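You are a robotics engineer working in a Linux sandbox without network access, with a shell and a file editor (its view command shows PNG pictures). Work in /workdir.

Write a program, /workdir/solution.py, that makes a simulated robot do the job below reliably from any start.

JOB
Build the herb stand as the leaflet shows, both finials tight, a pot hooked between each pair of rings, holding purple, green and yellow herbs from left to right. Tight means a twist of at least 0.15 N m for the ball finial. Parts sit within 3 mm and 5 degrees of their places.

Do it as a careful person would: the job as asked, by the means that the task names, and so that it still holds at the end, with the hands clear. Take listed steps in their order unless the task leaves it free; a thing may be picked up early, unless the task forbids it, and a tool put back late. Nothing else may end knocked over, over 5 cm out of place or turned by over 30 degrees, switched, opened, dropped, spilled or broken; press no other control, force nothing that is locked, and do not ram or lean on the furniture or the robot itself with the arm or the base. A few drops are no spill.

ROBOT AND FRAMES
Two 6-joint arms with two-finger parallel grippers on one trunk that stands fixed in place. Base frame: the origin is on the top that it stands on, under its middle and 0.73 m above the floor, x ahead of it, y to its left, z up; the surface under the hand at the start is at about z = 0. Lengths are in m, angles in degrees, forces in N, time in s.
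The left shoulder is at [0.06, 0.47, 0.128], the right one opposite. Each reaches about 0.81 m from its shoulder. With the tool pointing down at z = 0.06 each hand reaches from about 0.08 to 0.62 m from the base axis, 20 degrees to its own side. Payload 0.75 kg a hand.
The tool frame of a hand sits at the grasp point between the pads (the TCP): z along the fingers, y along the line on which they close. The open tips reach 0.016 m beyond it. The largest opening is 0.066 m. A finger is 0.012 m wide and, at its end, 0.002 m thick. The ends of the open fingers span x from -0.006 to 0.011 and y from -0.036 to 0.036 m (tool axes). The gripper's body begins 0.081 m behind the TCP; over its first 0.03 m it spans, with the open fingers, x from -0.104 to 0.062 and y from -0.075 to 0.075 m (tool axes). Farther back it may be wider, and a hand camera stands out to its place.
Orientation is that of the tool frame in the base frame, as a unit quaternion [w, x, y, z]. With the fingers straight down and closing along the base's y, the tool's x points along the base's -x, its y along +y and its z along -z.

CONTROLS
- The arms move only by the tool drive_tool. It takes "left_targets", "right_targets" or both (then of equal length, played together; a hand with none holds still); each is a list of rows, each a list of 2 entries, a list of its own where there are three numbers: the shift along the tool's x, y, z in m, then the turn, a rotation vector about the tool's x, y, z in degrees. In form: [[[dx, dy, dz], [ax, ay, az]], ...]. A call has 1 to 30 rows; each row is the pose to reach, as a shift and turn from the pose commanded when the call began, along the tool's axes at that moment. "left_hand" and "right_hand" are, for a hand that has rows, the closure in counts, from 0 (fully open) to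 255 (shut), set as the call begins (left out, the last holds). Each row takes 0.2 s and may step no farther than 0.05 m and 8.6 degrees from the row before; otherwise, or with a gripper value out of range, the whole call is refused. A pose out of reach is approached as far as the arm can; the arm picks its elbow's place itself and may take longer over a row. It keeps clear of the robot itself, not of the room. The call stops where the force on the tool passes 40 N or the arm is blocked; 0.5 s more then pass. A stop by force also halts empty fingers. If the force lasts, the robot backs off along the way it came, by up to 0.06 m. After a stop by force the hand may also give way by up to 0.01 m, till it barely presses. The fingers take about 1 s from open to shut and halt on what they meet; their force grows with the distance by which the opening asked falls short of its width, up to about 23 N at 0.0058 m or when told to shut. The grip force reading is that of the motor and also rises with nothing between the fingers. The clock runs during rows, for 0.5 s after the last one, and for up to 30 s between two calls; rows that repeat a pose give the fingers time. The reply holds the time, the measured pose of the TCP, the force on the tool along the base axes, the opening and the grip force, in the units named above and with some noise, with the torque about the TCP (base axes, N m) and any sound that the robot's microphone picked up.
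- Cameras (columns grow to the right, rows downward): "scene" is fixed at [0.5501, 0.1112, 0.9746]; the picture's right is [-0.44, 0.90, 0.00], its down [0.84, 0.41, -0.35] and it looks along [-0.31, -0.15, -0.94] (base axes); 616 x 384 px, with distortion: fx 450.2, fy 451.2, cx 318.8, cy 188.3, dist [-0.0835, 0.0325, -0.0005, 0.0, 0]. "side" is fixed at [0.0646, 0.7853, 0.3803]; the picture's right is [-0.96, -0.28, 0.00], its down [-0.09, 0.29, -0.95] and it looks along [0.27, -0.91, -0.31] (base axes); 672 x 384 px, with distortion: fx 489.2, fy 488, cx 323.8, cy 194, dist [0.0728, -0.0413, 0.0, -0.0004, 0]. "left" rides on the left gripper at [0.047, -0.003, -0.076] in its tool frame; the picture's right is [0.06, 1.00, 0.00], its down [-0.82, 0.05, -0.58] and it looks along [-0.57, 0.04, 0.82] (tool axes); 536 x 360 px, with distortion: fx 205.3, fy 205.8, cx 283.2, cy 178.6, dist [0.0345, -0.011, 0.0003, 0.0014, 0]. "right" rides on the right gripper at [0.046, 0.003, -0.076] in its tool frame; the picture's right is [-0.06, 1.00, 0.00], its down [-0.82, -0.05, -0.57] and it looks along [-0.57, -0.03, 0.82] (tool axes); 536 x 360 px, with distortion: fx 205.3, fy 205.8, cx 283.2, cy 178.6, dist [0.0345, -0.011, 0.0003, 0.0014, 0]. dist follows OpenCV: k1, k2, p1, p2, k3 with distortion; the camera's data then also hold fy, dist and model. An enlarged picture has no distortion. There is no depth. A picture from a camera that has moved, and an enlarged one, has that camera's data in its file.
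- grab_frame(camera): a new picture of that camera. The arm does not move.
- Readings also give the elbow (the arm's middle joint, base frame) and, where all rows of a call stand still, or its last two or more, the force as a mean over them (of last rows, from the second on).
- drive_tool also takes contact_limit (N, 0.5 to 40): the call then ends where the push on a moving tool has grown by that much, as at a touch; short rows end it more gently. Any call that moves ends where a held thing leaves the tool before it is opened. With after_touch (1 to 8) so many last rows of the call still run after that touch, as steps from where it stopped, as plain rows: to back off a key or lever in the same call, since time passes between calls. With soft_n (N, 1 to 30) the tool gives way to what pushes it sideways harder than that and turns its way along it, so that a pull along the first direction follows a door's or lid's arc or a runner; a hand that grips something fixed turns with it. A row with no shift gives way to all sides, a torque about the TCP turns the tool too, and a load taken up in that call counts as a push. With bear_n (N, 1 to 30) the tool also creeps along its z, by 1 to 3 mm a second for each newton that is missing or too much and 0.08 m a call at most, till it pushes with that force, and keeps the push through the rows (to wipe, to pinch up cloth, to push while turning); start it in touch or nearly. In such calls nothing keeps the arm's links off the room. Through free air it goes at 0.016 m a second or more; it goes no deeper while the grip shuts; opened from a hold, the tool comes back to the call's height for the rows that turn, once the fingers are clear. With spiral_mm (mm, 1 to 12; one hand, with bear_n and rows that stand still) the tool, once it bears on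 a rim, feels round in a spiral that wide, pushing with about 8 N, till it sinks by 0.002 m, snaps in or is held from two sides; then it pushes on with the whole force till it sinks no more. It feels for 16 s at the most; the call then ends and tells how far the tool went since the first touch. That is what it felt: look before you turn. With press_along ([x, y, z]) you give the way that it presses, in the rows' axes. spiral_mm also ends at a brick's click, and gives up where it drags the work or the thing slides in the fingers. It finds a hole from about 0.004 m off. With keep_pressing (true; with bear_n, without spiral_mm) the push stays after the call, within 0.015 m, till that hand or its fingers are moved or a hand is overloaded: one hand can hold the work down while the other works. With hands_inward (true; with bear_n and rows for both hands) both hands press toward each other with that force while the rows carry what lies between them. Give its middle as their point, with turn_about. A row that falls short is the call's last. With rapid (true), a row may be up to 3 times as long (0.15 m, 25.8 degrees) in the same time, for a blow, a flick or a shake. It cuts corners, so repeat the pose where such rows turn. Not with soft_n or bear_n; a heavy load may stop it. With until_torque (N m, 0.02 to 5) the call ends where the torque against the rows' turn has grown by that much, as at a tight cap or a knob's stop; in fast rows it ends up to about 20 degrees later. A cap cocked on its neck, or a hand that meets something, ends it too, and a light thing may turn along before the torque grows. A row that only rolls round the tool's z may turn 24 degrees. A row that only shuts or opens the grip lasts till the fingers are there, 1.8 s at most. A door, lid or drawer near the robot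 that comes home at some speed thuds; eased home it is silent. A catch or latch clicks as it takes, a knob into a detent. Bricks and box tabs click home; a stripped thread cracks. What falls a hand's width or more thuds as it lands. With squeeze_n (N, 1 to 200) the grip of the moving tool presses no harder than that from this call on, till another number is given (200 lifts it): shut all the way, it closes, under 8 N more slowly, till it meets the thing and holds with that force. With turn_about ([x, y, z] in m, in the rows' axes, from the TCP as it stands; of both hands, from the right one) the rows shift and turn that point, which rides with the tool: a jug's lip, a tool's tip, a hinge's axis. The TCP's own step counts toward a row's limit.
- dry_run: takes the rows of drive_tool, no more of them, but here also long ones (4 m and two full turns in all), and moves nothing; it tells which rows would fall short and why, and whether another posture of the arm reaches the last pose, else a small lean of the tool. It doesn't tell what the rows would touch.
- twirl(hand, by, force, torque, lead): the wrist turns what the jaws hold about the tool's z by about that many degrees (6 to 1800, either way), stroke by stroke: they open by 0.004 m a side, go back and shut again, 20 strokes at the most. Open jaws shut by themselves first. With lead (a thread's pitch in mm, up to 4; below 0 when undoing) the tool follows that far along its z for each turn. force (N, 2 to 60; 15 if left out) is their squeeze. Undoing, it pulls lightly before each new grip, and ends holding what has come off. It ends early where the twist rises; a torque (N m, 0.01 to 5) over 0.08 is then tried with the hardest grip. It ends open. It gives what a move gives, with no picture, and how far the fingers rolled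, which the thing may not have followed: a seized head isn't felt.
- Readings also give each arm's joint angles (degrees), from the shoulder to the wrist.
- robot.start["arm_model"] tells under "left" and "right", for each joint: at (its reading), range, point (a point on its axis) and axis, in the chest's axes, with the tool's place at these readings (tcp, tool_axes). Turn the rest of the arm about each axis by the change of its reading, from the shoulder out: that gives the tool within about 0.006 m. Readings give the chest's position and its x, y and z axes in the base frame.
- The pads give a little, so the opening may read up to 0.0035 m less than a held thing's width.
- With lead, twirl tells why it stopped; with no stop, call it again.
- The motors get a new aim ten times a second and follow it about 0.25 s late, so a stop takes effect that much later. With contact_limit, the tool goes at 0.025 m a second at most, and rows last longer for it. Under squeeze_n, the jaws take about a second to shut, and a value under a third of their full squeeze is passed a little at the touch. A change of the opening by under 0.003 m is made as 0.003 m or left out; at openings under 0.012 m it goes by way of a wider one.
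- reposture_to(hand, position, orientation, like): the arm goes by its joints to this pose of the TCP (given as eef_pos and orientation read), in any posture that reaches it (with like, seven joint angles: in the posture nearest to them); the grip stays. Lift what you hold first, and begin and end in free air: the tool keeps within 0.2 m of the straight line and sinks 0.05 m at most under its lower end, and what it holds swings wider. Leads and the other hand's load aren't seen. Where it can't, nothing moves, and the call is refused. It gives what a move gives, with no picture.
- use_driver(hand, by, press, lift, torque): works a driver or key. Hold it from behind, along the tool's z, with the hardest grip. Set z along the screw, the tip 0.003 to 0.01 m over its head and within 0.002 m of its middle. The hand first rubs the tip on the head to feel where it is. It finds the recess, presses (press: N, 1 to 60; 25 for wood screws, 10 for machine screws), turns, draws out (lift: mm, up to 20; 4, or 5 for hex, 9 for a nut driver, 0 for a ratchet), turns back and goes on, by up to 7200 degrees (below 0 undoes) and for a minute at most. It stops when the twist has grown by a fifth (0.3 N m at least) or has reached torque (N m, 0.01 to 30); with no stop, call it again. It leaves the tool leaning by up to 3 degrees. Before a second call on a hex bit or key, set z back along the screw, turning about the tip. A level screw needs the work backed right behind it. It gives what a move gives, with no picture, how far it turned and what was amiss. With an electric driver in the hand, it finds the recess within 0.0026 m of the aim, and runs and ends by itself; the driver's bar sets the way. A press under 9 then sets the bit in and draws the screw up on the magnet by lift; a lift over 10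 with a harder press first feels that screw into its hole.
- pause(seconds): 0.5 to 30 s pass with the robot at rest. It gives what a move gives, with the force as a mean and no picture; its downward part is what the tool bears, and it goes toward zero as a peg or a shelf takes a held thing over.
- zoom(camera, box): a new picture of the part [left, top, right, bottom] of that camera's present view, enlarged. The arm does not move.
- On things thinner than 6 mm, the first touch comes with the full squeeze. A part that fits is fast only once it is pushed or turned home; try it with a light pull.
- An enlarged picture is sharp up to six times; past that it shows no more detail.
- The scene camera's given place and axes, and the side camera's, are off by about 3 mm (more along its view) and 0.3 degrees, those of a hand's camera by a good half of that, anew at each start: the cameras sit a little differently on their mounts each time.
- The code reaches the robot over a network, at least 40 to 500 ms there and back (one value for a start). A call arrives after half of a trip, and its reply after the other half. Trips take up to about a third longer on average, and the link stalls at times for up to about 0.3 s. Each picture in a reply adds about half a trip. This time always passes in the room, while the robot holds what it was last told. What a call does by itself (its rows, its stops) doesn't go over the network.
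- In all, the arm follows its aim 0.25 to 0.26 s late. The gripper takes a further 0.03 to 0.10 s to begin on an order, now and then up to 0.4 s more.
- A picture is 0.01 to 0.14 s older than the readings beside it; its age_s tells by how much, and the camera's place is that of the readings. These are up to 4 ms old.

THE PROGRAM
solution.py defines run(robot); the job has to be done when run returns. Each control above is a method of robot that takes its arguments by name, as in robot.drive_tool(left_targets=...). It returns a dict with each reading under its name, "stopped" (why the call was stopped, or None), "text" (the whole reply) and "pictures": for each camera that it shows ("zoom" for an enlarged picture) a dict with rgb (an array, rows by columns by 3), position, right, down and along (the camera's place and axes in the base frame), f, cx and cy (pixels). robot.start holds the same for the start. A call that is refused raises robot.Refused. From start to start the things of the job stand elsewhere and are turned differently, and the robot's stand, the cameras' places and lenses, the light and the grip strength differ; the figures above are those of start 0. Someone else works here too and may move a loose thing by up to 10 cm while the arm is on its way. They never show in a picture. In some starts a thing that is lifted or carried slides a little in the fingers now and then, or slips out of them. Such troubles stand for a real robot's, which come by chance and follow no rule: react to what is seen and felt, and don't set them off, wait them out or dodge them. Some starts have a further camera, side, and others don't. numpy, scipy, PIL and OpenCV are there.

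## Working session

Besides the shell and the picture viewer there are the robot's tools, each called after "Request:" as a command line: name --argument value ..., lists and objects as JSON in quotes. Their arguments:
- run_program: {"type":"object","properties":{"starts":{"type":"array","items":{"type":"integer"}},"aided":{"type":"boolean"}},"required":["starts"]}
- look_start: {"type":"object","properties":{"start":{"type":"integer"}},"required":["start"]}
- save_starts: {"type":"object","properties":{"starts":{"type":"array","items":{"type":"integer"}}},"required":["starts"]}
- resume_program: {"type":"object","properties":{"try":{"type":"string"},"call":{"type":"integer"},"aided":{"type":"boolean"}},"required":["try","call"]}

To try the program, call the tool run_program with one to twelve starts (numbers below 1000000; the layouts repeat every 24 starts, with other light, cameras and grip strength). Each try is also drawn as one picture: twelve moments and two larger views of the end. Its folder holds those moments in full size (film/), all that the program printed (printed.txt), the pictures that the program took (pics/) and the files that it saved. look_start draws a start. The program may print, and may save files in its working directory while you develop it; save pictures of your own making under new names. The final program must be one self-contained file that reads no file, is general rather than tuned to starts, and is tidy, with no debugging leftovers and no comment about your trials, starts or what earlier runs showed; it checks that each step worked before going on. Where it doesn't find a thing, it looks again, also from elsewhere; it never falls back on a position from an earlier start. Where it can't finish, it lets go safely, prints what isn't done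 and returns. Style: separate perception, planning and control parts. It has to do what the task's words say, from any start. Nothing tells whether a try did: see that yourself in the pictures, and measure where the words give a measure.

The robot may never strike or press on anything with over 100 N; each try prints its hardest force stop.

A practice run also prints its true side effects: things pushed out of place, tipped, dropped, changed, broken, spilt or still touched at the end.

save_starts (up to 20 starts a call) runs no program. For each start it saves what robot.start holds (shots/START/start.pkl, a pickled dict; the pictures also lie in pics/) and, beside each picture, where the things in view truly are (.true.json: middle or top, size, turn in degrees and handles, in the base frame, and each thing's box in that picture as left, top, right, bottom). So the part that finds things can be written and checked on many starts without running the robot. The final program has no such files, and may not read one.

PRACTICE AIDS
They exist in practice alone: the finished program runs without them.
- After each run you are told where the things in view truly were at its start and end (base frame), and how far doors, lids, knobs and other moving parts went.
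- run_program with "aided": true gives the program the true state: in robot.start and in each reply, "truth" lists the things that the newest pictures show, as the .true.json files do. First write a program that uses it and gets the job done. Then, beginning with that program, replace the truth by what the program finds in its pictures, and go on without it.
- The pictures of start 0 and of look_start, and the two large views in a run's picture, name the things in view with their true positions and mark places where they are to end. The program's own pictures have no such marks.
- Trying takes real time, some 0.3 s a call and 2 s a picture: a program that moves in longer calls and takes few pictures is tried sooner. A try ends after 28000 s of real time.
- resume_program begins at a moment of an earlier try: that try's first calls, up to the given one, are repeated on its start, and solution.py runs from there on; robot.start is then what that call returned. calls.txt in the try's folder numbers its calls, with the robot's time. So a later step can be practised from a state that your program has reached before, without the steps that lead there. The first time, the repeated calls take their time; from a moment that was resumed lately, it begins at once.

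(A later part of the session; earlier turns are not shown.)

View /workdir/v/m.png

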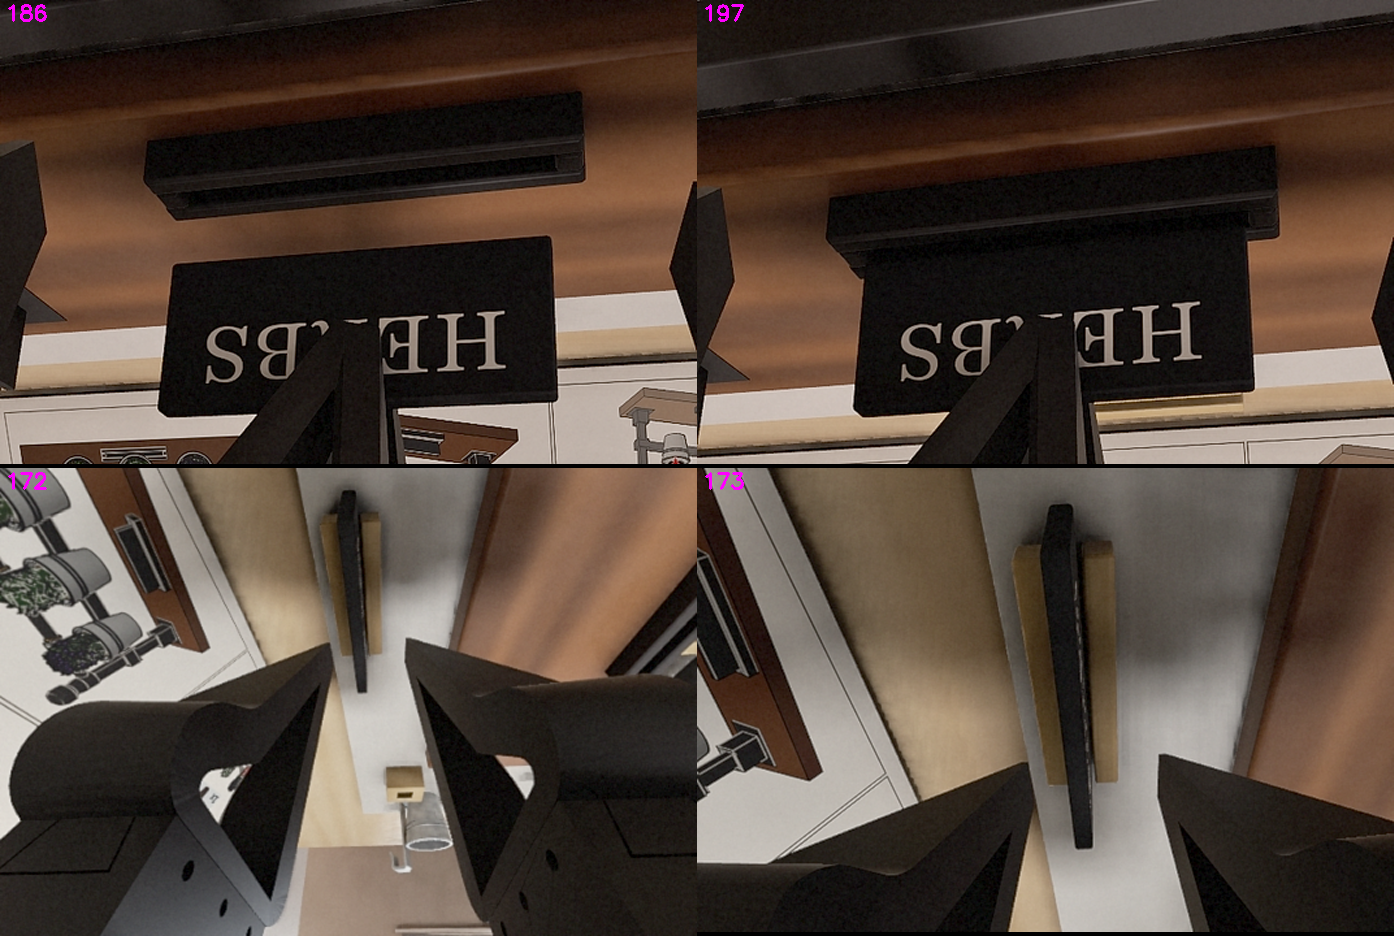

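```bash
cd /workdir && wc -l src/*.py dev/harness.py && cat src/a_basics.py src/b_solids.py
```

```text
   100 src/a_basics.py
   203 src/b_solids.py
    66 src/c_kin.py
   224 src/d_world.py
   276 src/e_fit.py
   279 src/f_eyes.py
   313 src/g_plan.py
   193 src/h_ctrl.py
   102 src/i_job.py
   376 src/j_job.py
   147 dev/harness.py
  2279 total
"""Builds the herb stand of the leaflet with two arms.

Parts of this file, in order: rigid-body helpers, the shapes of the things, perception,
planning, control, and the steps of the job.
"""
import contextlib
import copy
import itertools
import math

import cv2
import numpy as np
from scipy.spatial import ConvexHull
from scipy.spatial.transform import Rotation

# ======================================================================================
# Rigid-body helpers
# ======================================================================================

MM = 0.001
DEG = math.pi / 180
X, Y, Z = np.eye(3)
HANDS = ("left", "right")
SIDE = {"left": 1.0, "right": -1.0}
OTHER = {"left": "right", "right": "left"}
DOWN = np.diag([-1.0, 1.0, -1.0])


def unit(v):
    v = np.asarray(v, float)
    return v / np.maximum(np.linalg.norm(v, axis=-1, keepdims=True), 1e-12)


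def turn(axis, degrees):
    return Rotation.from_rotvec(unit(axis) * degrees * DEG).as_matrix()


def rotvec(rotation):
    return Rotation.from_matrix(rotation).as_rotvec()


def pose(position=(0, 0, 0), rotation=None):
    t = np.eye(4)
    t[:3, 3] = position
    if rotation is not None:
        t[:3, :3] = rotation
    return t


def inverse(t):
    return pose(-t[:3, :3].T @ t[:3, 3], t[:3, :3].T)


def apply(t, points):
    return np.asarray(points, float) @ t[:3, :3].T + t[:3, 3]


def shifted(t, shift):
    return pose(t[:3, 3] + shift, t[:3, :3])


def nudge(t, twist):
    """The pose t after a small shift and turn, both given in its own axes."""
    return t @ pose(twist[:3], Rotation.from_rotvec(twist[3:]).as_matrix())


def twist_to(a, b):
    """The twist for which nudge(a, twist) is b."""
    d = inverse(a) @ b
    return np.concatenate([d[:3, 3], rotvec(d[:3, :3])])


def apart(a, b):
    """Distance in m and angle in degrees between two poses."""
    d = twist_to(a, b)
    return float(np.linalg.norm(d[:3])), float(np.linalg.norm(d[3:]) / DEG)


def angle_between(a, b):
    return math.acos(float(np.clip(unit(a) @ unit(b), -1, 1))) / DEG


def heading(v):
    return math.atan2(v[1], v[0]) / DEG


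def wrap(degrees, period=360.0):
    return (degrees + period / 2) % period - period / 2


def spread(shift_mm, turn_deg):
    """A covariance of a pose from standard deviations along and about its own axes."""
    s = np.concatenate([np.broadcast_to(shift_mm, 3) * MM, np.broadcast_to(turn_deg, 3) * DEG])
    return np.diag(s ** 2)


def pointing_down(yaw=0.0, lean=0.0):
    """Tool axes for fingers that point down, leant toward the camera's side, then yawed."""
    return turn(Z, yaw) @ turn(Y, lean) @ DOWN

# ======================================================================================
# Shapes of the things, as unions of convex solids (mm)
# ======================================================================================

BLACK, BROWN, WHITE, PINE, STEEL, BRASS, RIM, HOLLOW, CLAY, LEAF, PAPER, PALE, UNKNOWN = range(13)


class Solid:
    """The convex hull of some points, given in mm."""

    def __init__(self, points, tone, shown=True):
        self.points, self.tone, self.shown = np.asarray(points, float) * MM, tone, shown
        hull = ConvexHull(self.points)
        keys = np.round(hull.equations * [1, 1, 1, 10], 4) + 0.0
        _, first, face = np.unique(keys, axis=0, return_index=True, return_inverse=True)
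        self.planes, face = hull.equations[first], face.ravel()
        ends, faces = [], []
        for i, (corners, neighbours) in enumerate(zip(hull.simplices, hull.neighbors)):
            for k, j in enumerate(neighbours):
                if i < j and face[i] != face[j]:
                    ends.append(np.delete(corners, k))
                    faces.append((face[i], face[j]))
        self.ends, self.faces = np.array(ends), np.array(faces)
        self.triangles = self.points[hull.simplices]
        self.low, self.high = self.points.min(0), self.points.max(0)


class Shape:
    """Solids that move as one; richness scales how many points of its outline are looked at."""

    def __init__(self, solids, richness=1):
        self.solids, self.richness = solids, richness
        self.centres = np.array([s.points.mean(0) for s in solids])
        self.radii = np.array([np.linalg.norm(s.points - c, axis=1).max() for s, c in zip(solids, self.centres)])
        self.tones = np.array([s.tone for s in solids])
        self.planes = np.concatenate([s.planes for s in solids])
        first = np.cumsum([0] + [len(s.planes) for s in solids])
        self.edge_faces = np.concatenate([s.faces + n for s, n in zip(solids, first)])
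        self.edge_ends = np.concatenate([s.points[s.ends] for s in solids])
        self.edge_solid = np.concatenate([np.full(len(s.ends), k) for k, s in enumerate(solids)])
        self.edge_shown = np.array([s.shown for s in solids])[self.edge_solid]
        self.points = np.concatenate([s.points for s in solids])
        self.low, self.high = self.points.min(0), self.points.max(0)
        self.middle = (self.low + self.high) / 2

    def skin(self, spacing):
        """Points spread over the surface, about that far apart."""
        points = []
        for a, b, c in np.concatenate([s.triangles for s in self.solids]):
            n = int(np.ptp([a, b, c], axis=0).max() / spacing * 2) + 1
            i, j = np.array([(i, j) for i in range(n + 1) for j in range(n + 1 - i)]).T / n
            points.append(a + np.outer(i, b - a) + np.outer(j, c - a))
        points = np.concatenate([self.points] + points)
        return points[np.unique(np.round(points / spacing), axis=0, return_index=True)[1]]


def box(x, y, half_x, half_y, bottom, top, bevel=0.0):
    """Corner points of a box, with its edges bevelled if so wished."""
    middle, half = np.array([x, y, (bottom + top) / 2]), np.array([half_x, half_y, (top - bottom) / 2])
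    signs = np.array(list(itertools.product((-1, 1), repeat=3)))
    if not bevel:
        return middle + signs * half
    return np.concatenate([middle + signs * (half - bevel * (1 - axis)) for axis in np.eye(3)])


def lathe(profile, axis=2, at=(0, 0, 0), sides=24):
    """Points of a turned shape; the profile lists (radius, place along the axis)."""
    a = np.arange(sides) * 2 * math.pi / sides
    rings = np.concatenate([np.c_[r * np.cos(a), r * np.sin(a), np.full(sides, float(h))] for r, h in profile])
    return np.roll(rings, axis - 2, axis=1) + at


def strip(profile, half_width):
    """Points of a profile in x and z, drawn out along y."""
    return np.array([(x, s * half_width, z) for x, z in profile for s in (1, -1)], float)


def hidden(points):
    """A solid that only blocks the view and the way."""
    return Solid(points, UNKNOWN, shown=False)


BOTH = (1, -1)
BOARD_TOP, FOOT_TOP = 8.0, 28.0
SOCKET_X, SOCKET_Y, SOCKET_TOP, SLOT_X, SLOT_TOP = 25.0, 145.0, 56.0, -40.0, 40.0
HOLDER_X, HOLDER_Y, HOLDER_TOP, PLATE_HOLDER_X, BEARER_TOP = 80.0, 225.0, 33.0, 115.0, 17.9
COLLAR_TOP, SHOULDER, STUD_TOP, EYE_HEIGHT = 69.0, 130.0, 156.0, 16.0
RINGS, POT_PLACES = (14, 74, 102), (88.0, 0.0, -88.0)
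POT_RIM, HOOK_X, HOOK_UNDERSIDE, BALL_MIDDLE = 58.2, 37.5, 78.8, 23.0

TABLE = Shape([Solid(box(300, 0, 330, 545, -30, 0), PINE, shown=False)])
WALLS = Shape([hidden(box(300, s * 640, 600, 52, -30, 900)) for s in BOTH])
PLINTHS = Shape([hidden(lathe([(56, 0), (56, 60), (40, 130)], sides=10)),
                 hidden(np.concatenate([lathe([(28, 120)], sides=8), lathe([(70, 700)], at=(-240, 0, 0), sides=8)]))]
                + [hidden(lathe(profile, at=(60, s * 470, 0), sides=10)) for s in BOTH
                   for profile in ([(112, 0), (112, 18)], [(68, 0), (68, 85), (58, 220)])]
                + [hidden(box(-60, s * 470, 70, 62, 0, 60)) for s in BOTH])
BOARD = Shape([Solid(box(-20, 0, 155, 360, BOARD_TOP - 0.3, BOARD_TOP), WHITE),
               Solid(box(PLATE_HOLDER_X, 0, 12.2, 34.9, 7, 19.9), PINE), hidden(box(PLATE_HOLDER_X, 0, 5.5, 34.95, 7, 19.95))]
              + [Solid(box(HOLDER_X, s * HOLDER_Y, 19.9, 19.9, 7, HOLDER_TOP), PINE) for s in BOTH]
              + [hidden(box(HOLDER_X, s * HOLDER_Y, 9, 9, 30, HOLDER_TOP + 0.05)) for s in BOTH]
              + [Solid(box(-124.8, s * 44, 44.8, 5, 7, BEARER_TOP), PINE) for s in BOTH], richness=2)
FOOT = Shape([Solid(box(0, 0, 60, 175, 8.2, FOOT_TOP, 2.4), BROWN)]
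             + [Solid(box(*wall, FOOT_TOP - 0.3, SLOT_TOP, 0.5), BLACK) for s in BOTH
                for wall in ((SLOT_X + s * 6.6, 0, 3, 49.9), (SLOT_X, s * 46.9, 4.1, 3))]
             + [Solid(box(SOCKET_X, s * SOCKET_Y, 22, 22, 27, FOOT_TOP + 0.35), BLACK) for s in BOTH]
             + [Solid(box(SOCKET_X, s * SOCKET_Y, 12.55, 12.55, 26, SOCKET_TOP, 0.4), BLACK) for s in BOTH], richness=3)
LEAFLET = Shape([Solid(strip([(-96.5, 2), (-94, 0), (58, 263), (55.5, 265)], 210), PAPER),
                 hidden(strip([(-85, 0), (96, 0), (48, 235)], 185))])
POST = Shape([Solid(box(0, 0, 7, 7, 0, SHOULDER - 0.5, 0.5), BLACK), Solid(box(0, 0, 10.9, 10.9, 65.5, COLLAR_TOP), BLACK),
              Solid(lathe([(3.8, 120), (3.8, STUD_TOP - 0.8), (2.8, STUD_TOP + 0.2)], sides=16), STEEL)])
PLATE = Shape([Solid(box(0, 0, 3, 43, 0, 36, 0.6), BLACK)])
SQUARE_RAIL = Shape([Solid(box(0, 0, 6, 134, -7.2, 7.2), BLACK)]
                    + [Solid(box(*wall, -7.9, 7.9), BLACK) for s, t in itertools.product(BOTH, BOTH)
                       for wall in ((t * 9.8, s * SOCKET_Y, 2.15, 11.95), (0, s * SOCKET_Y + t * 9.8, 11.95, 2.15))], richness=2)
ROUND_RAIL = Shape([Solid(lathe([(5.9, -136), (5.9, 136)], axis=1), BLACK)]
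                   + [Solid(lathe([(11, -8), (11, 8)], at=(0, s * SOCKET_Y, 0)), BLACK) for s in BOTH]
                   + [Solid(lathe([(6, -2), (7.8, -0.7), (7.8, 0.7), (6, 2)], 1, (0, s * y, 0), 16), BRASS)
                      for s in BOTH for y in RINGS], richness=2)
FINIAL = Shape([Solid(lathe([(11.2, 0), (9.1, 13)]), BLACK),
                Solid(lathe([(9.1, 13), (13.5, 18.1), (14, 27.7), (11.4, 33.3), (6.4, 36.4), (0.5, 37)]), BLACK)])
POT = Shape([Solid(lathe([(20.5, 0), (27.8, POT_RIM - 1.5)]), STEEL),
             Solid(lathe([(28.4, POT_RIM - 1.5), (28.4, POT_RIM)], sides=32), RIM),
             Solid(lathe([(25, POT_RIM - 1), (25, POT_RIM + 0.05)], sides=32), HOLLOW)]
            + [Solid(strip(profile, 9.9), STEEL) for profile in (
                [(28.1, 1.5), (30.9, 1.5), (30.9, 79), (28.1, 79)], [(28.1, 79), (31, 82.1), (44, 82.1), (46.8, 79)],
                [(46.8, 79), (44, 79), (44, 67), (46.8, 67)], [(44, 67), (46.8, 67), (49.4, 63.7), (47.2, 62.7)])])
HERB = Shape([Solid(lathe([(16.3, 0), (22.2, 47)]), CLAY),
              Solid(lathe([(21, 48), (23.7, 62), (23.7, 86), (16, 100), (3.5, 104.5)], sides=12), LEAF)])

# The gripper in tool axes; a finger is given from its pad's face.
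BLADE = np.array([(7.75, 0.15, 17.1), (7.75, 1.8, 17.1), (-2.15, 0.15, 17.1), (-2.15, 1.8, 17.1), (-24.5, 6.1, -48.4),
                  (-23.5, 16.1, -48.4), (19.1, 7.5, -38.4), (19.1, 25.1, -38.4)])
KNUCKLE = np.concatenate([lathe([(11.5, 4), (11.5, 27)], 1, (21.5, 0, -56), 8), box(2, 18, 28, 10, -81, -58)])
FINGERS = {s: Shape([Solid(BLADE * [1, s, 1], BLACK), hidden(KNUCKLE * [1, s, 1])]) for s in BOTH}
PALM = Shape([hidden(box(0, 0, 36, 72, -100, -81)), hidden(box(0, 0, 30, 32, -215, -100)),
              hidden(strip([(-104, -120), (-88, -96), (-30, -125), (-30, -155), (-70, -150)], 26)),
              hidden(strip([(64, -76), (34, -96), (30, -125), (66, -100)], 22))])
UPPER_ARM = Shape([hidden(box(0, 0, 45, 35, -20, 340))])
FOREARM = Shape([hidden(box(0, 0, 32, 38, -30, 325))])
PAD_X, FINGER_TIP, WIDEST = 2.8 * MM, 17.1 * MM, 66 * MM


class Grasp:
    """Where the tool is in a thing's axes when it holds the thing; sizes are given in mm."""

    def __init__(self, point, closing, approach, depth, width, opening, lean=0.0, cost=0.0, centred=False):
        """The pads meet at the point, which lies that deep beyond the TCP; the tool leans about the closing line."""
        axes = np.column_stack([np.cross(closing, approach), closing, approach]) @ turn(Y, lean)
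        self.point = np.array([0 if centred else PAD_X, 0, depth * MM])
        self.tool = pose(np.array(point) * MM - axes @ self.point, axes)
        self.width, self.opening, self.cost = width * MM, opening * MM, cost

    def catches(self, gap):
        """Whether shut fingers at this gap have the thing between them."""
        return max(0.4 * self.width - 0.0005, self.width - 0.012) < gap < self.width + 0.006


class Kind:
    """A sort of part: its shape, the ways it rests, its symmetry, and how it may be held."""

    def __init__(self, name, shape, hues, rests, spins, grasps, keys):
        """A rest is a turn from upright, and the step and range of the headings that look different."""
        self.name, self.shape, self.hues, self.grasps = name, shape, hues, grasps
        self.rests = [pose(-Z * (shape.points @ r[2]).min(), r) for r, _, _ in rests]
        self.headings = [np.arange(0, span, step) for _, step, span in rests]
        self.spins = np.array([pose(rotation=turn(Z, 360 * k / spins)) for k in range(spins)])
        self.round = spins > 4
        self.keys = np.array(keys, float) * MM
        self.skin = shape.skin(7 * MM)


def leans(most, step=15):
    return range(-most, most + 1, step)


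def wall_grasps():
    """Grasps of a pot's wall, one finger inside and one outside, away from the hook."""
    for around, side, lean in itertools.product(range(90, 271, 30), BOTH, leans(30)):
        axes = turn(Z, around) @ turn(Y, 6)
        yield Grasp(turn(Z, around) @ [24.6, 0, POT_RIM - 10], side * axes[:, 0], -axes[:, 2], 7, 3, 24, lean)


UPRIGHT = np.eye(3)
EYES = [(0, s * SOCKET_Y, 0) for s in BOTH]
FOOT_KIND = Kind("foot", FOOT, {BROWN: "brown"}, [(UPRIGHT, 6, 180)], 1, [], [(0, 0, 0)])
POSTS = Kind("post", POST, {BLACK: "dark"}, [(UPRIGHT, 45, 90), (turn(Y, 85.5), 6, 360), (turn(Y, 93.2), 6, 360)], 4,
             [Grasp((0, 0, 95), Y, -Z, 6, 14, 36, a, max(0, -a) / 30) for a in leans(60)], box(0, 0, 7, 7, 0, 0)[::2])
PLATES = Kind("name plate", PLATE, {BLACK: "dark"}, [(UPRIGHT, 8, 180), (turn(Y, 90), 10, 360)], 2,
              [Grasp((0, 0, 28), X, -Z, 9, 6, 28, a) for a in leans(45)], [(0, s * 43, 0) for s in BOTH])
SQUARE_RAILS = Kind("square rail", SQUARE_RAIL, {BLACK: "dark"}, [(UPRIGHT, 2, 180)], 2,
                    [Grasp((0, 0, 0), X, -Z, 10, 12, 34, a) for a in leans(40, 10)], EYES)
ROUND_RAILS = Kind("round rail", ROUND_RAIL, {BLACK: "dark", BRASS: "brass"}, [(UPRIGHT, 2, 180)], 2,
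                   [Grasp((0, 0, 0), turn(Y, roll) @ X, turn(Y, roll) @ -Z, 9, 12, 34, a, abs(roll) / 60)
                    for a in leans(40, 10) for roll in (0, -12, 12, -24, 24)], EYES)
FINIALS = Kind("finial", FINIAL, {BLACK: "dark"}, [(UPRIGHT, 360, 360), (turn(Y, 87), 30, 360)], 24,
               [Grasp((0, 0, BALL_MIDDLE), Y, -Z, 8, 27.5, 44, a, centred=True) for a in leans(90)]
               + [Grasp((0, 0, 18.5), s * Z, X, 9, 37, 54, cost=0.5) for s in BOTH], [(0, 0, 0)])
POTS = Kind("pot", POT, {HOLLOW: "grey"}, [(UPRIGHT, 360, 360)], 1,
            list(wall_grasps()), [(HOOK_X, s * 10, 65) for s in BOTH])
HERBS = Kind("herb", HERB, {CLAY: "dark", LEAF: "leaf"}, [(UPRIGHT, 360, 360), (turn(Y, 86), 20, 360)], 24,
             [Grasp((0, 0, 74), Y, -Z, 6, 43, 64, a, 1.0 if 0 < a < 60 else 0.0) for a in leans(90)], [(0, 0, 0)])
RAILS = (SQUARE_RAILS, ROUND_RAILS)
```

```bash
cd /workdir && cat src/c_kin.py src/d_world.py
```

```text
# ======================================================================================
# The model of the arms and of the workplace
# ======================================================================================

def about_z(a):
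    c, s, o = np.cos(a), np.sin(a), np.zeros_like(a)
    return np.stack([c, -s, o, s, c, o, o, o, o + 1], -1).reshape(np.shape(a) + (3, 3))


def about_y(a):
    c, s, o = np.cos(a), np.sin(a), np.zeros_like(a)
    return np.stack([c, o, s, o, o + 1, o, -s, o, c], -1).reshape(np.shape(a) + (3, 3))


class Kinematics:
    """One arm: waist, shoulder, elbow and a spherical wrist. Joint angles are in degrees."""

    USED = [0, 1, 3, 4, 5, 6]

    def __init__(self, model, chest):
        points = np.array(model["point"], float)
        upper = points[3] - points[1]
        self.shoulder = points[1] + np.array(chest, float)
        self.sense = float(np.sign(model["axis"][0][2]))
        self.upper = float(np.linalg.norm(upper))
        self.fore = float(np.linalg.norm(points[5] - points[3]))
        self.hand = float(np.linalg.norm(np.array(model["tcp"]) - points[5]))
        outward = about_z(self.sense * model["at"][0] * DEG) @ X
        self.crook = math.atan2(upper @ outward, upper[2]) - model["at"][1] * DEG
        self.limits = np.array(model["range"], float)[self.USED]
        self.limits[2, 0] = self.crook / DEG + 10

    def links(self, q):
        """Elbow, wrist and tool pose for joint angles (one set or many)."""
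        q = np.asarray(q, float) * DEG
        waist = about_z(self.sense * q[..., 0])
        elbow = self.shoulder + self.upper * (waist @ about_y(q[..., 1] + self.crook))[..., 2]
        forearm = waist @ about_y(q[..., 1] + q[..., 2])
        wrist = elbow + self.fore * forearm[..., 2]
        axes = forearm @ about_z(self.sense * q[..., 3]) @ about_y(q[..., 4]) @ about_z(self.sense * q[..., 5])
        tool = np.zeros(q.shape[:-1] + (4, 4))
        tool[..., :3, :3], tool[..., :3, 3], tool[..., 3, 3] = axes, wrist + self.hand * axes[..., 2], 1
        return elbow, wrist, tool

    def forward(self, q):
        return self.links(q)[2]

    def solve(self, tool):
        """Joint angles for tool poses, elbow up and wrist not flipped; see slack for whether they hold."""
        axes = tool[..., :3, :3]
        to = tool[..., :3, 3] - self.hand * axes[..., 2] - self.shoulder
        azimuth = np.arctan2(to[..., 1], to[..., 0])
        span = np.linalg.norm(to, axis=-1)
        bend = np.arccos(np.clip((span ** 2 - self.upper ** 2 - self.fore ** 2) / (2 * self.upper * self.fore), -1, 1))
        lean = np.arccos(to[..., 2] / span) - np.arctan2(self.fore * np.sin(bend), self.upper + self.fore * np.cos(bend))
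        w = np.swapaxes(about_z(azimuth) @ about_y(lean + bend), -1, -2) @ axes
        roll, pitch = np.arctan2(w[..., 1, 2], w[..., 0, 2]), np.arccos(np.clip(w[..., 2, 2], -1, 1))
        spin = np.arctan2(w[..., 2, 1], -w[..., 2, 0])
        return np.stack([self.sense * azimuth, lean - self.crook, bend + self.crook,
                         self.sense * roll, pitch, self.sense * spin], -1) / DEG

    def slack(self, q):
        """Degrees left to the nearest joint limit or to the straight wrist; below zero if past it."""
        room = np.minimum(q - self.limits[:, 0], self.limits[:, 1] - q).min(-1)
        return np.minimum(room, np.minimum(q[..., 4] - 15, 110 - np.abs(q[..., 3])))


class Node:
    """A pose to be estimated: a hand, a camera or a thing, perhaps riding on another."""

    margin = 0.0

    def __init__(self, local, cov=None, parent=None, shape=None):
        self.local, self.cov, self.parent, self.shape = local.copy(), cov, parent, shape

    @property
    def world(self):
        return self.local if self.parent is None else self.parent.world @ self.local

    def put(self, world):
        self.local = world if self.parent is None else inverse(self.parent.world) @ world

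    def chain(self):
        return [self] + (self.parent.chain() if self.parent else [])

    def doubt(self, frame, shift_mm, turn_deg):
        """Sets the uncertainty, given along and about the axes of some frame in the world."""
        t = inverse(self.world) @ frame
        carry = np.block([[t[:3, :3], np.cross(t[:3, 3], t[:3, :3].T).T], [np.zeros((3, 3)), t[:3, :3]]])
        self.cov = carry @ spread(shift_mm, turn_deg) @ carry.T


class Part(Node):
    """A part of the kit. It rides on a hand while it is held, and on the foot once it is fitted."""

    def __init__(self, kind, local):
        super().__init__(local, shape=kind.shape)
        self.kind, self.colour, self.bloom, self.grasp = kind, None, None, None

    @property
    def name(self):
        return f"{self.colour} {self.kind.name}" if self.colour else self.kind.name

    @property
    def middle(self):
        return apply(self.world, self.shape.middle)

    def corners(self, margin=0.012):
        """The corners of a box round the part, in the world."""
        half = (self.shape.high - self.shape.low) / 2 + margin
        return apply(self.world, self.shape.middle + half * box(0, 0, 1, 1, -1, 1))

    def ride_on(self, parent):
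        world, self.parent = self.world, parent
        self.put(world)

    def doubt_in_hand(self, scale=1.0):
        """Uncertainty of a held thing: it may have slid and turned between the pads."""
        loose = 0.7 if self.kind in (POSTS, PLATES, *RAILS) else 2.0
        self.doubt(self.parent.world @ pose(self.grasp.point), np.array([1.5, 0.5 * loose, 1.5]) * scale, np.array([loose, 3, loose]) * scale)
        if self.kind is ROUND_RAILS:
            self.cov[4, 4] += (3 * DEG * scale) ** 2
        if self.kind.round:
            self.cov[5] = self.cov[:, 5] = 0

    def doubt_on_floor(self, shift_mm, turn_deg, rocking=1.0):
        """Uncertainty of a thing at rest: it may have slid and turned, but hardly risen or tipped."""
        self.doubt(pose(self.middle), (shift_mm, shift_mm, 0.3 * rocking), (0.3 * rocking, 0.3 * rocking, turn_deg))
        if self.kind is ROUND_RAILS:
            self.cov[4, 4] += (6 * DEG) ** 2
        if self.kind.round:
            self.cov[5] = self.cov[:, 5] = 0


def camera_pose(picture):
    u, _, vt = np.linalg.svd(np.column_stack([picture["right"], picture["down"], picture["along"]]))
    return pose(picture["position"], u @ vt)


def tool_pose(reply, hand):
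    w, x, y, z = reply[f"{hand}_orientation"]
    return pose(reply[f"{hand}_eef_pos"], Rotation.from_quat([x, y, z, w]).as_matrix())


class Limb:
    """Where an arm truly is. Its readings are corrected by errors that are learnt from its camera.

    The errors are an offset for each joint, a shift of the base, a shift of the tool, and a
    small rest that holds only near the posture in which it was seen.
    """

    PRIOR = np.concatenate([[1.2, 0.6, 0.6, 3.0, 1.8, 2.2], np.array([7, 7, 2, 1, 1, 1]) * MM,
                            np.full(3, 0.8 * MM), np.full(3, 0.16 * DEG)])

    def __init__(self, name, start):
        self.name = name
        self.kin = Kinematics(start["arm_model"][name], start["chest position"])
        self.error, self.cov = np.zeros(18), np.diag(self.PRIOR ** 2)
        self.read = tool_pose(start, name)
        self.given_mount = inverse(self.read) @ camera_pose(start["pictures"][name])
        self.mount_count = 1
        self.hand = Node(self.read, shape=PALM)
        self.camera = Node(self.given_mount, spread((1.1, 1.1, 2.5), 0.15), self.hand)
        self.fingers = {s: Node(np.eye(4), parent=self.hand, shape=FINGERS[s]) for s in BOTH}
        self.links = [Node(np.eye(4), shape=UPPER_ARM), Node(np.eye(4), shape=FOREARM)]
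        for body in self.bodies:
            body.margin = 0.025
        self.held = None
        self.note(self.read, start[f"{name}_finger_gap"])

    @property
    def bodies(self):
        return [self.hand, *self.fingers.values(), *self.links]

    def note(self, read, gap=None):
        """Takes in new readings."""
        distance, angle = apart(self.read, read)
        fade = np.ones(18)
        fade[12:] = math.exp(-distance / 0.25 - angle / 50)
        self.error, self.cov = self.error * fade, self.cov * np.outer(fade, fade) + np.diag((1 - fade ** 2) * self.PRIOR ** 2)
        self.read, self.q = read, self.kin.solve(read)
        if gap is not None:
            self.gap = gap
        self._refresh()

    def note_camera(self, given):
        """Takes in the place that a picture gives for the camera, which is finer and newer than the readings."""
        if self.mount_count < 25:
            self.mount_count += 1
            self.given_mount = nudge(self.given_mount, twist_to(self.given_mount, inverse(self.read) @ given) / self.mount_count)
        self.note(given @ inverse(self.given_mount))

    def _offset(self, error):
        return nudge(pose(error[9:12]), error[12:])

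    def true_pose(self, q, error=None):
        """The true tool pose for joint readings (one set or many)."""
        error = self.error if error is None else error
        return pose(error[6:9]) @ self.kin.forward(q + error[:6]) @ self._offset(error)

    def joints_for(self, tool):
        """The joint readings at which the tool truly has this pose (one or many)."""
        return self.kin.solve(pose(-self.error[6:9]) @ tool @ inverse(self._offset(self.error))) - self.error[:6]

    def elbow_and_wrist(self, q):
        elbow, wrist, _ = self.kin.links(q + self.error[:6])
        return elbow + self.error[6:9], wrist + self.error[6:9]

    def _refresh(self):
        self.hand.local = self.true_pose(self.q)
        steps = np.diag(self.PRIOR * 1e-3)
        self.gain = np.array([twist_to(self.hand.local, self.true_pose(self.q, self.error + s)) / s.sum() for s in steps]).T
        self.hand.cov = self.gain @ self.cov @ self.gain.T + spread(0.15, 0.03)
        for s, finger in self.fingers.items():
            finger.local = pose(Y * s * self.gap / 2)
        joints = [self.kin.shoulder + self.error[6:9], *self.elbow_and_wrist(self.q)]
        across = unit(np.cross(Z, joints[2] - joints[0]))
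        for link, a, b in zip(self.links, joints, joints[1:]):
            link.local = pose(a, np.column_stack([np.cross(across, unit(b - a)), across, unit(b - a)]))

    def learn(self, seen, cov):
        """Takes in the hand's pose as fitted to a picture, with the covariance that is left."""
        self._refresh()
        weight = self.cov @ self.gain.T @ np.linalg.inv(self.hand.cov)
        self.error = self.error + weight @ twist_to(self.hand.local, seen)
        self.cov = self.cov - weight @ (self.hand.cov - cov) @ weight.T
        self.error[12:] += twist_to(self.true_pose(self.q), seen)
        self._refresh()


def cast(origin, rays, bodies):
    """Distance to, and tone of, the first thing that each ray meets."""
    best = np.full(len(rays), np.inf)
    tone = np.full(len(rays), PALE)
    for body in bodies:
        back = inverse(body.world)
        o, d = apply(back, origin), rays @ back[:3, :3].T
        shape = body.shape
        to = shape.centres - o
        along = d @ to.T
        near = (np.sum(to * to, 1) - along ** 2 < shape.radii ** 2) & (along > -shape.radii)
        for k in np.flatnonzero(near.any(0)):
            which = np.flatnonzero(near[:, k])
            planes = shape.solids[k].planes
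            slope = d[which] @ planes[:, :3].T
            slope[np.abs(slope) < 1e-12] = 1e-12
            t = -(planes[:, :3] @ o + planes[:, 3]) / slope
            enter = np.where(slope < 0, t, -np.inf).max(1)
            leave = np.where(slope > 0, t, np.inf).min(1)
            hit = (enter < leave) & (enter > 0) & (enter < best[which])
            best[which[hit]] = enter[hit]
            tone[which[hit]] = shape.solids[k].tone
    return best, tone


class World:
    """What is known to stand where. The work board, once found, anchors all other places."""

    def __init__(self, start):
        self.limbs = {hand: Limb(hand, start) for hand in HANDS}
        self.table, self.plinths = Node(np.eye(4), shape=TABLE), Node(np.eye(4), shape=PLINTHS)
        self.walls = Node(np.eye(4), shape=WALLS)
        self.board = self.foot = self.leaflet = None
        self.parts = []

    def things(self, but=()):
        """The table and all that is on it, or in a hand."""
        known = [self.table, self.plinths, self.board, self.foot, self.leaflet] + self.parts
        return [b for b in known if b is not None and b not in but]

    def bodies(self, but=()):
        return self.things(but) + [b for limb in self.limbs.values() for b in limb.bodies]

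    def of_kind(self, kind):
        return [p for p in self.parts if p.kind is kind]

    def loose(self):
        return [p for p in self.parts if p.parent is None]

    def floor(self, point, kind):
        """The height of what a thing of this kind rests on at that place."""
        if self.board is None:
            return BOARD_TOP * MM
        for body, top in ((self.foot, FOOT_TOP), (self.board, BOARD_TOP)):
            x, y, _ = at = apply(inverse(body.world), point)
            slab = body.shape.solids[0]
            if np.all(at[:2] > slab.low[:2] - 0.008) and np.all(at[:2] < slab.high[:2] + 0.008):
                on_bearers = kind in RAILS and -0.172 < x < -0.078 and abs(y) < 0.1
                return (BEARER_TOP - 1.5 if on_bearers else top) * MM
        return 0.0
```

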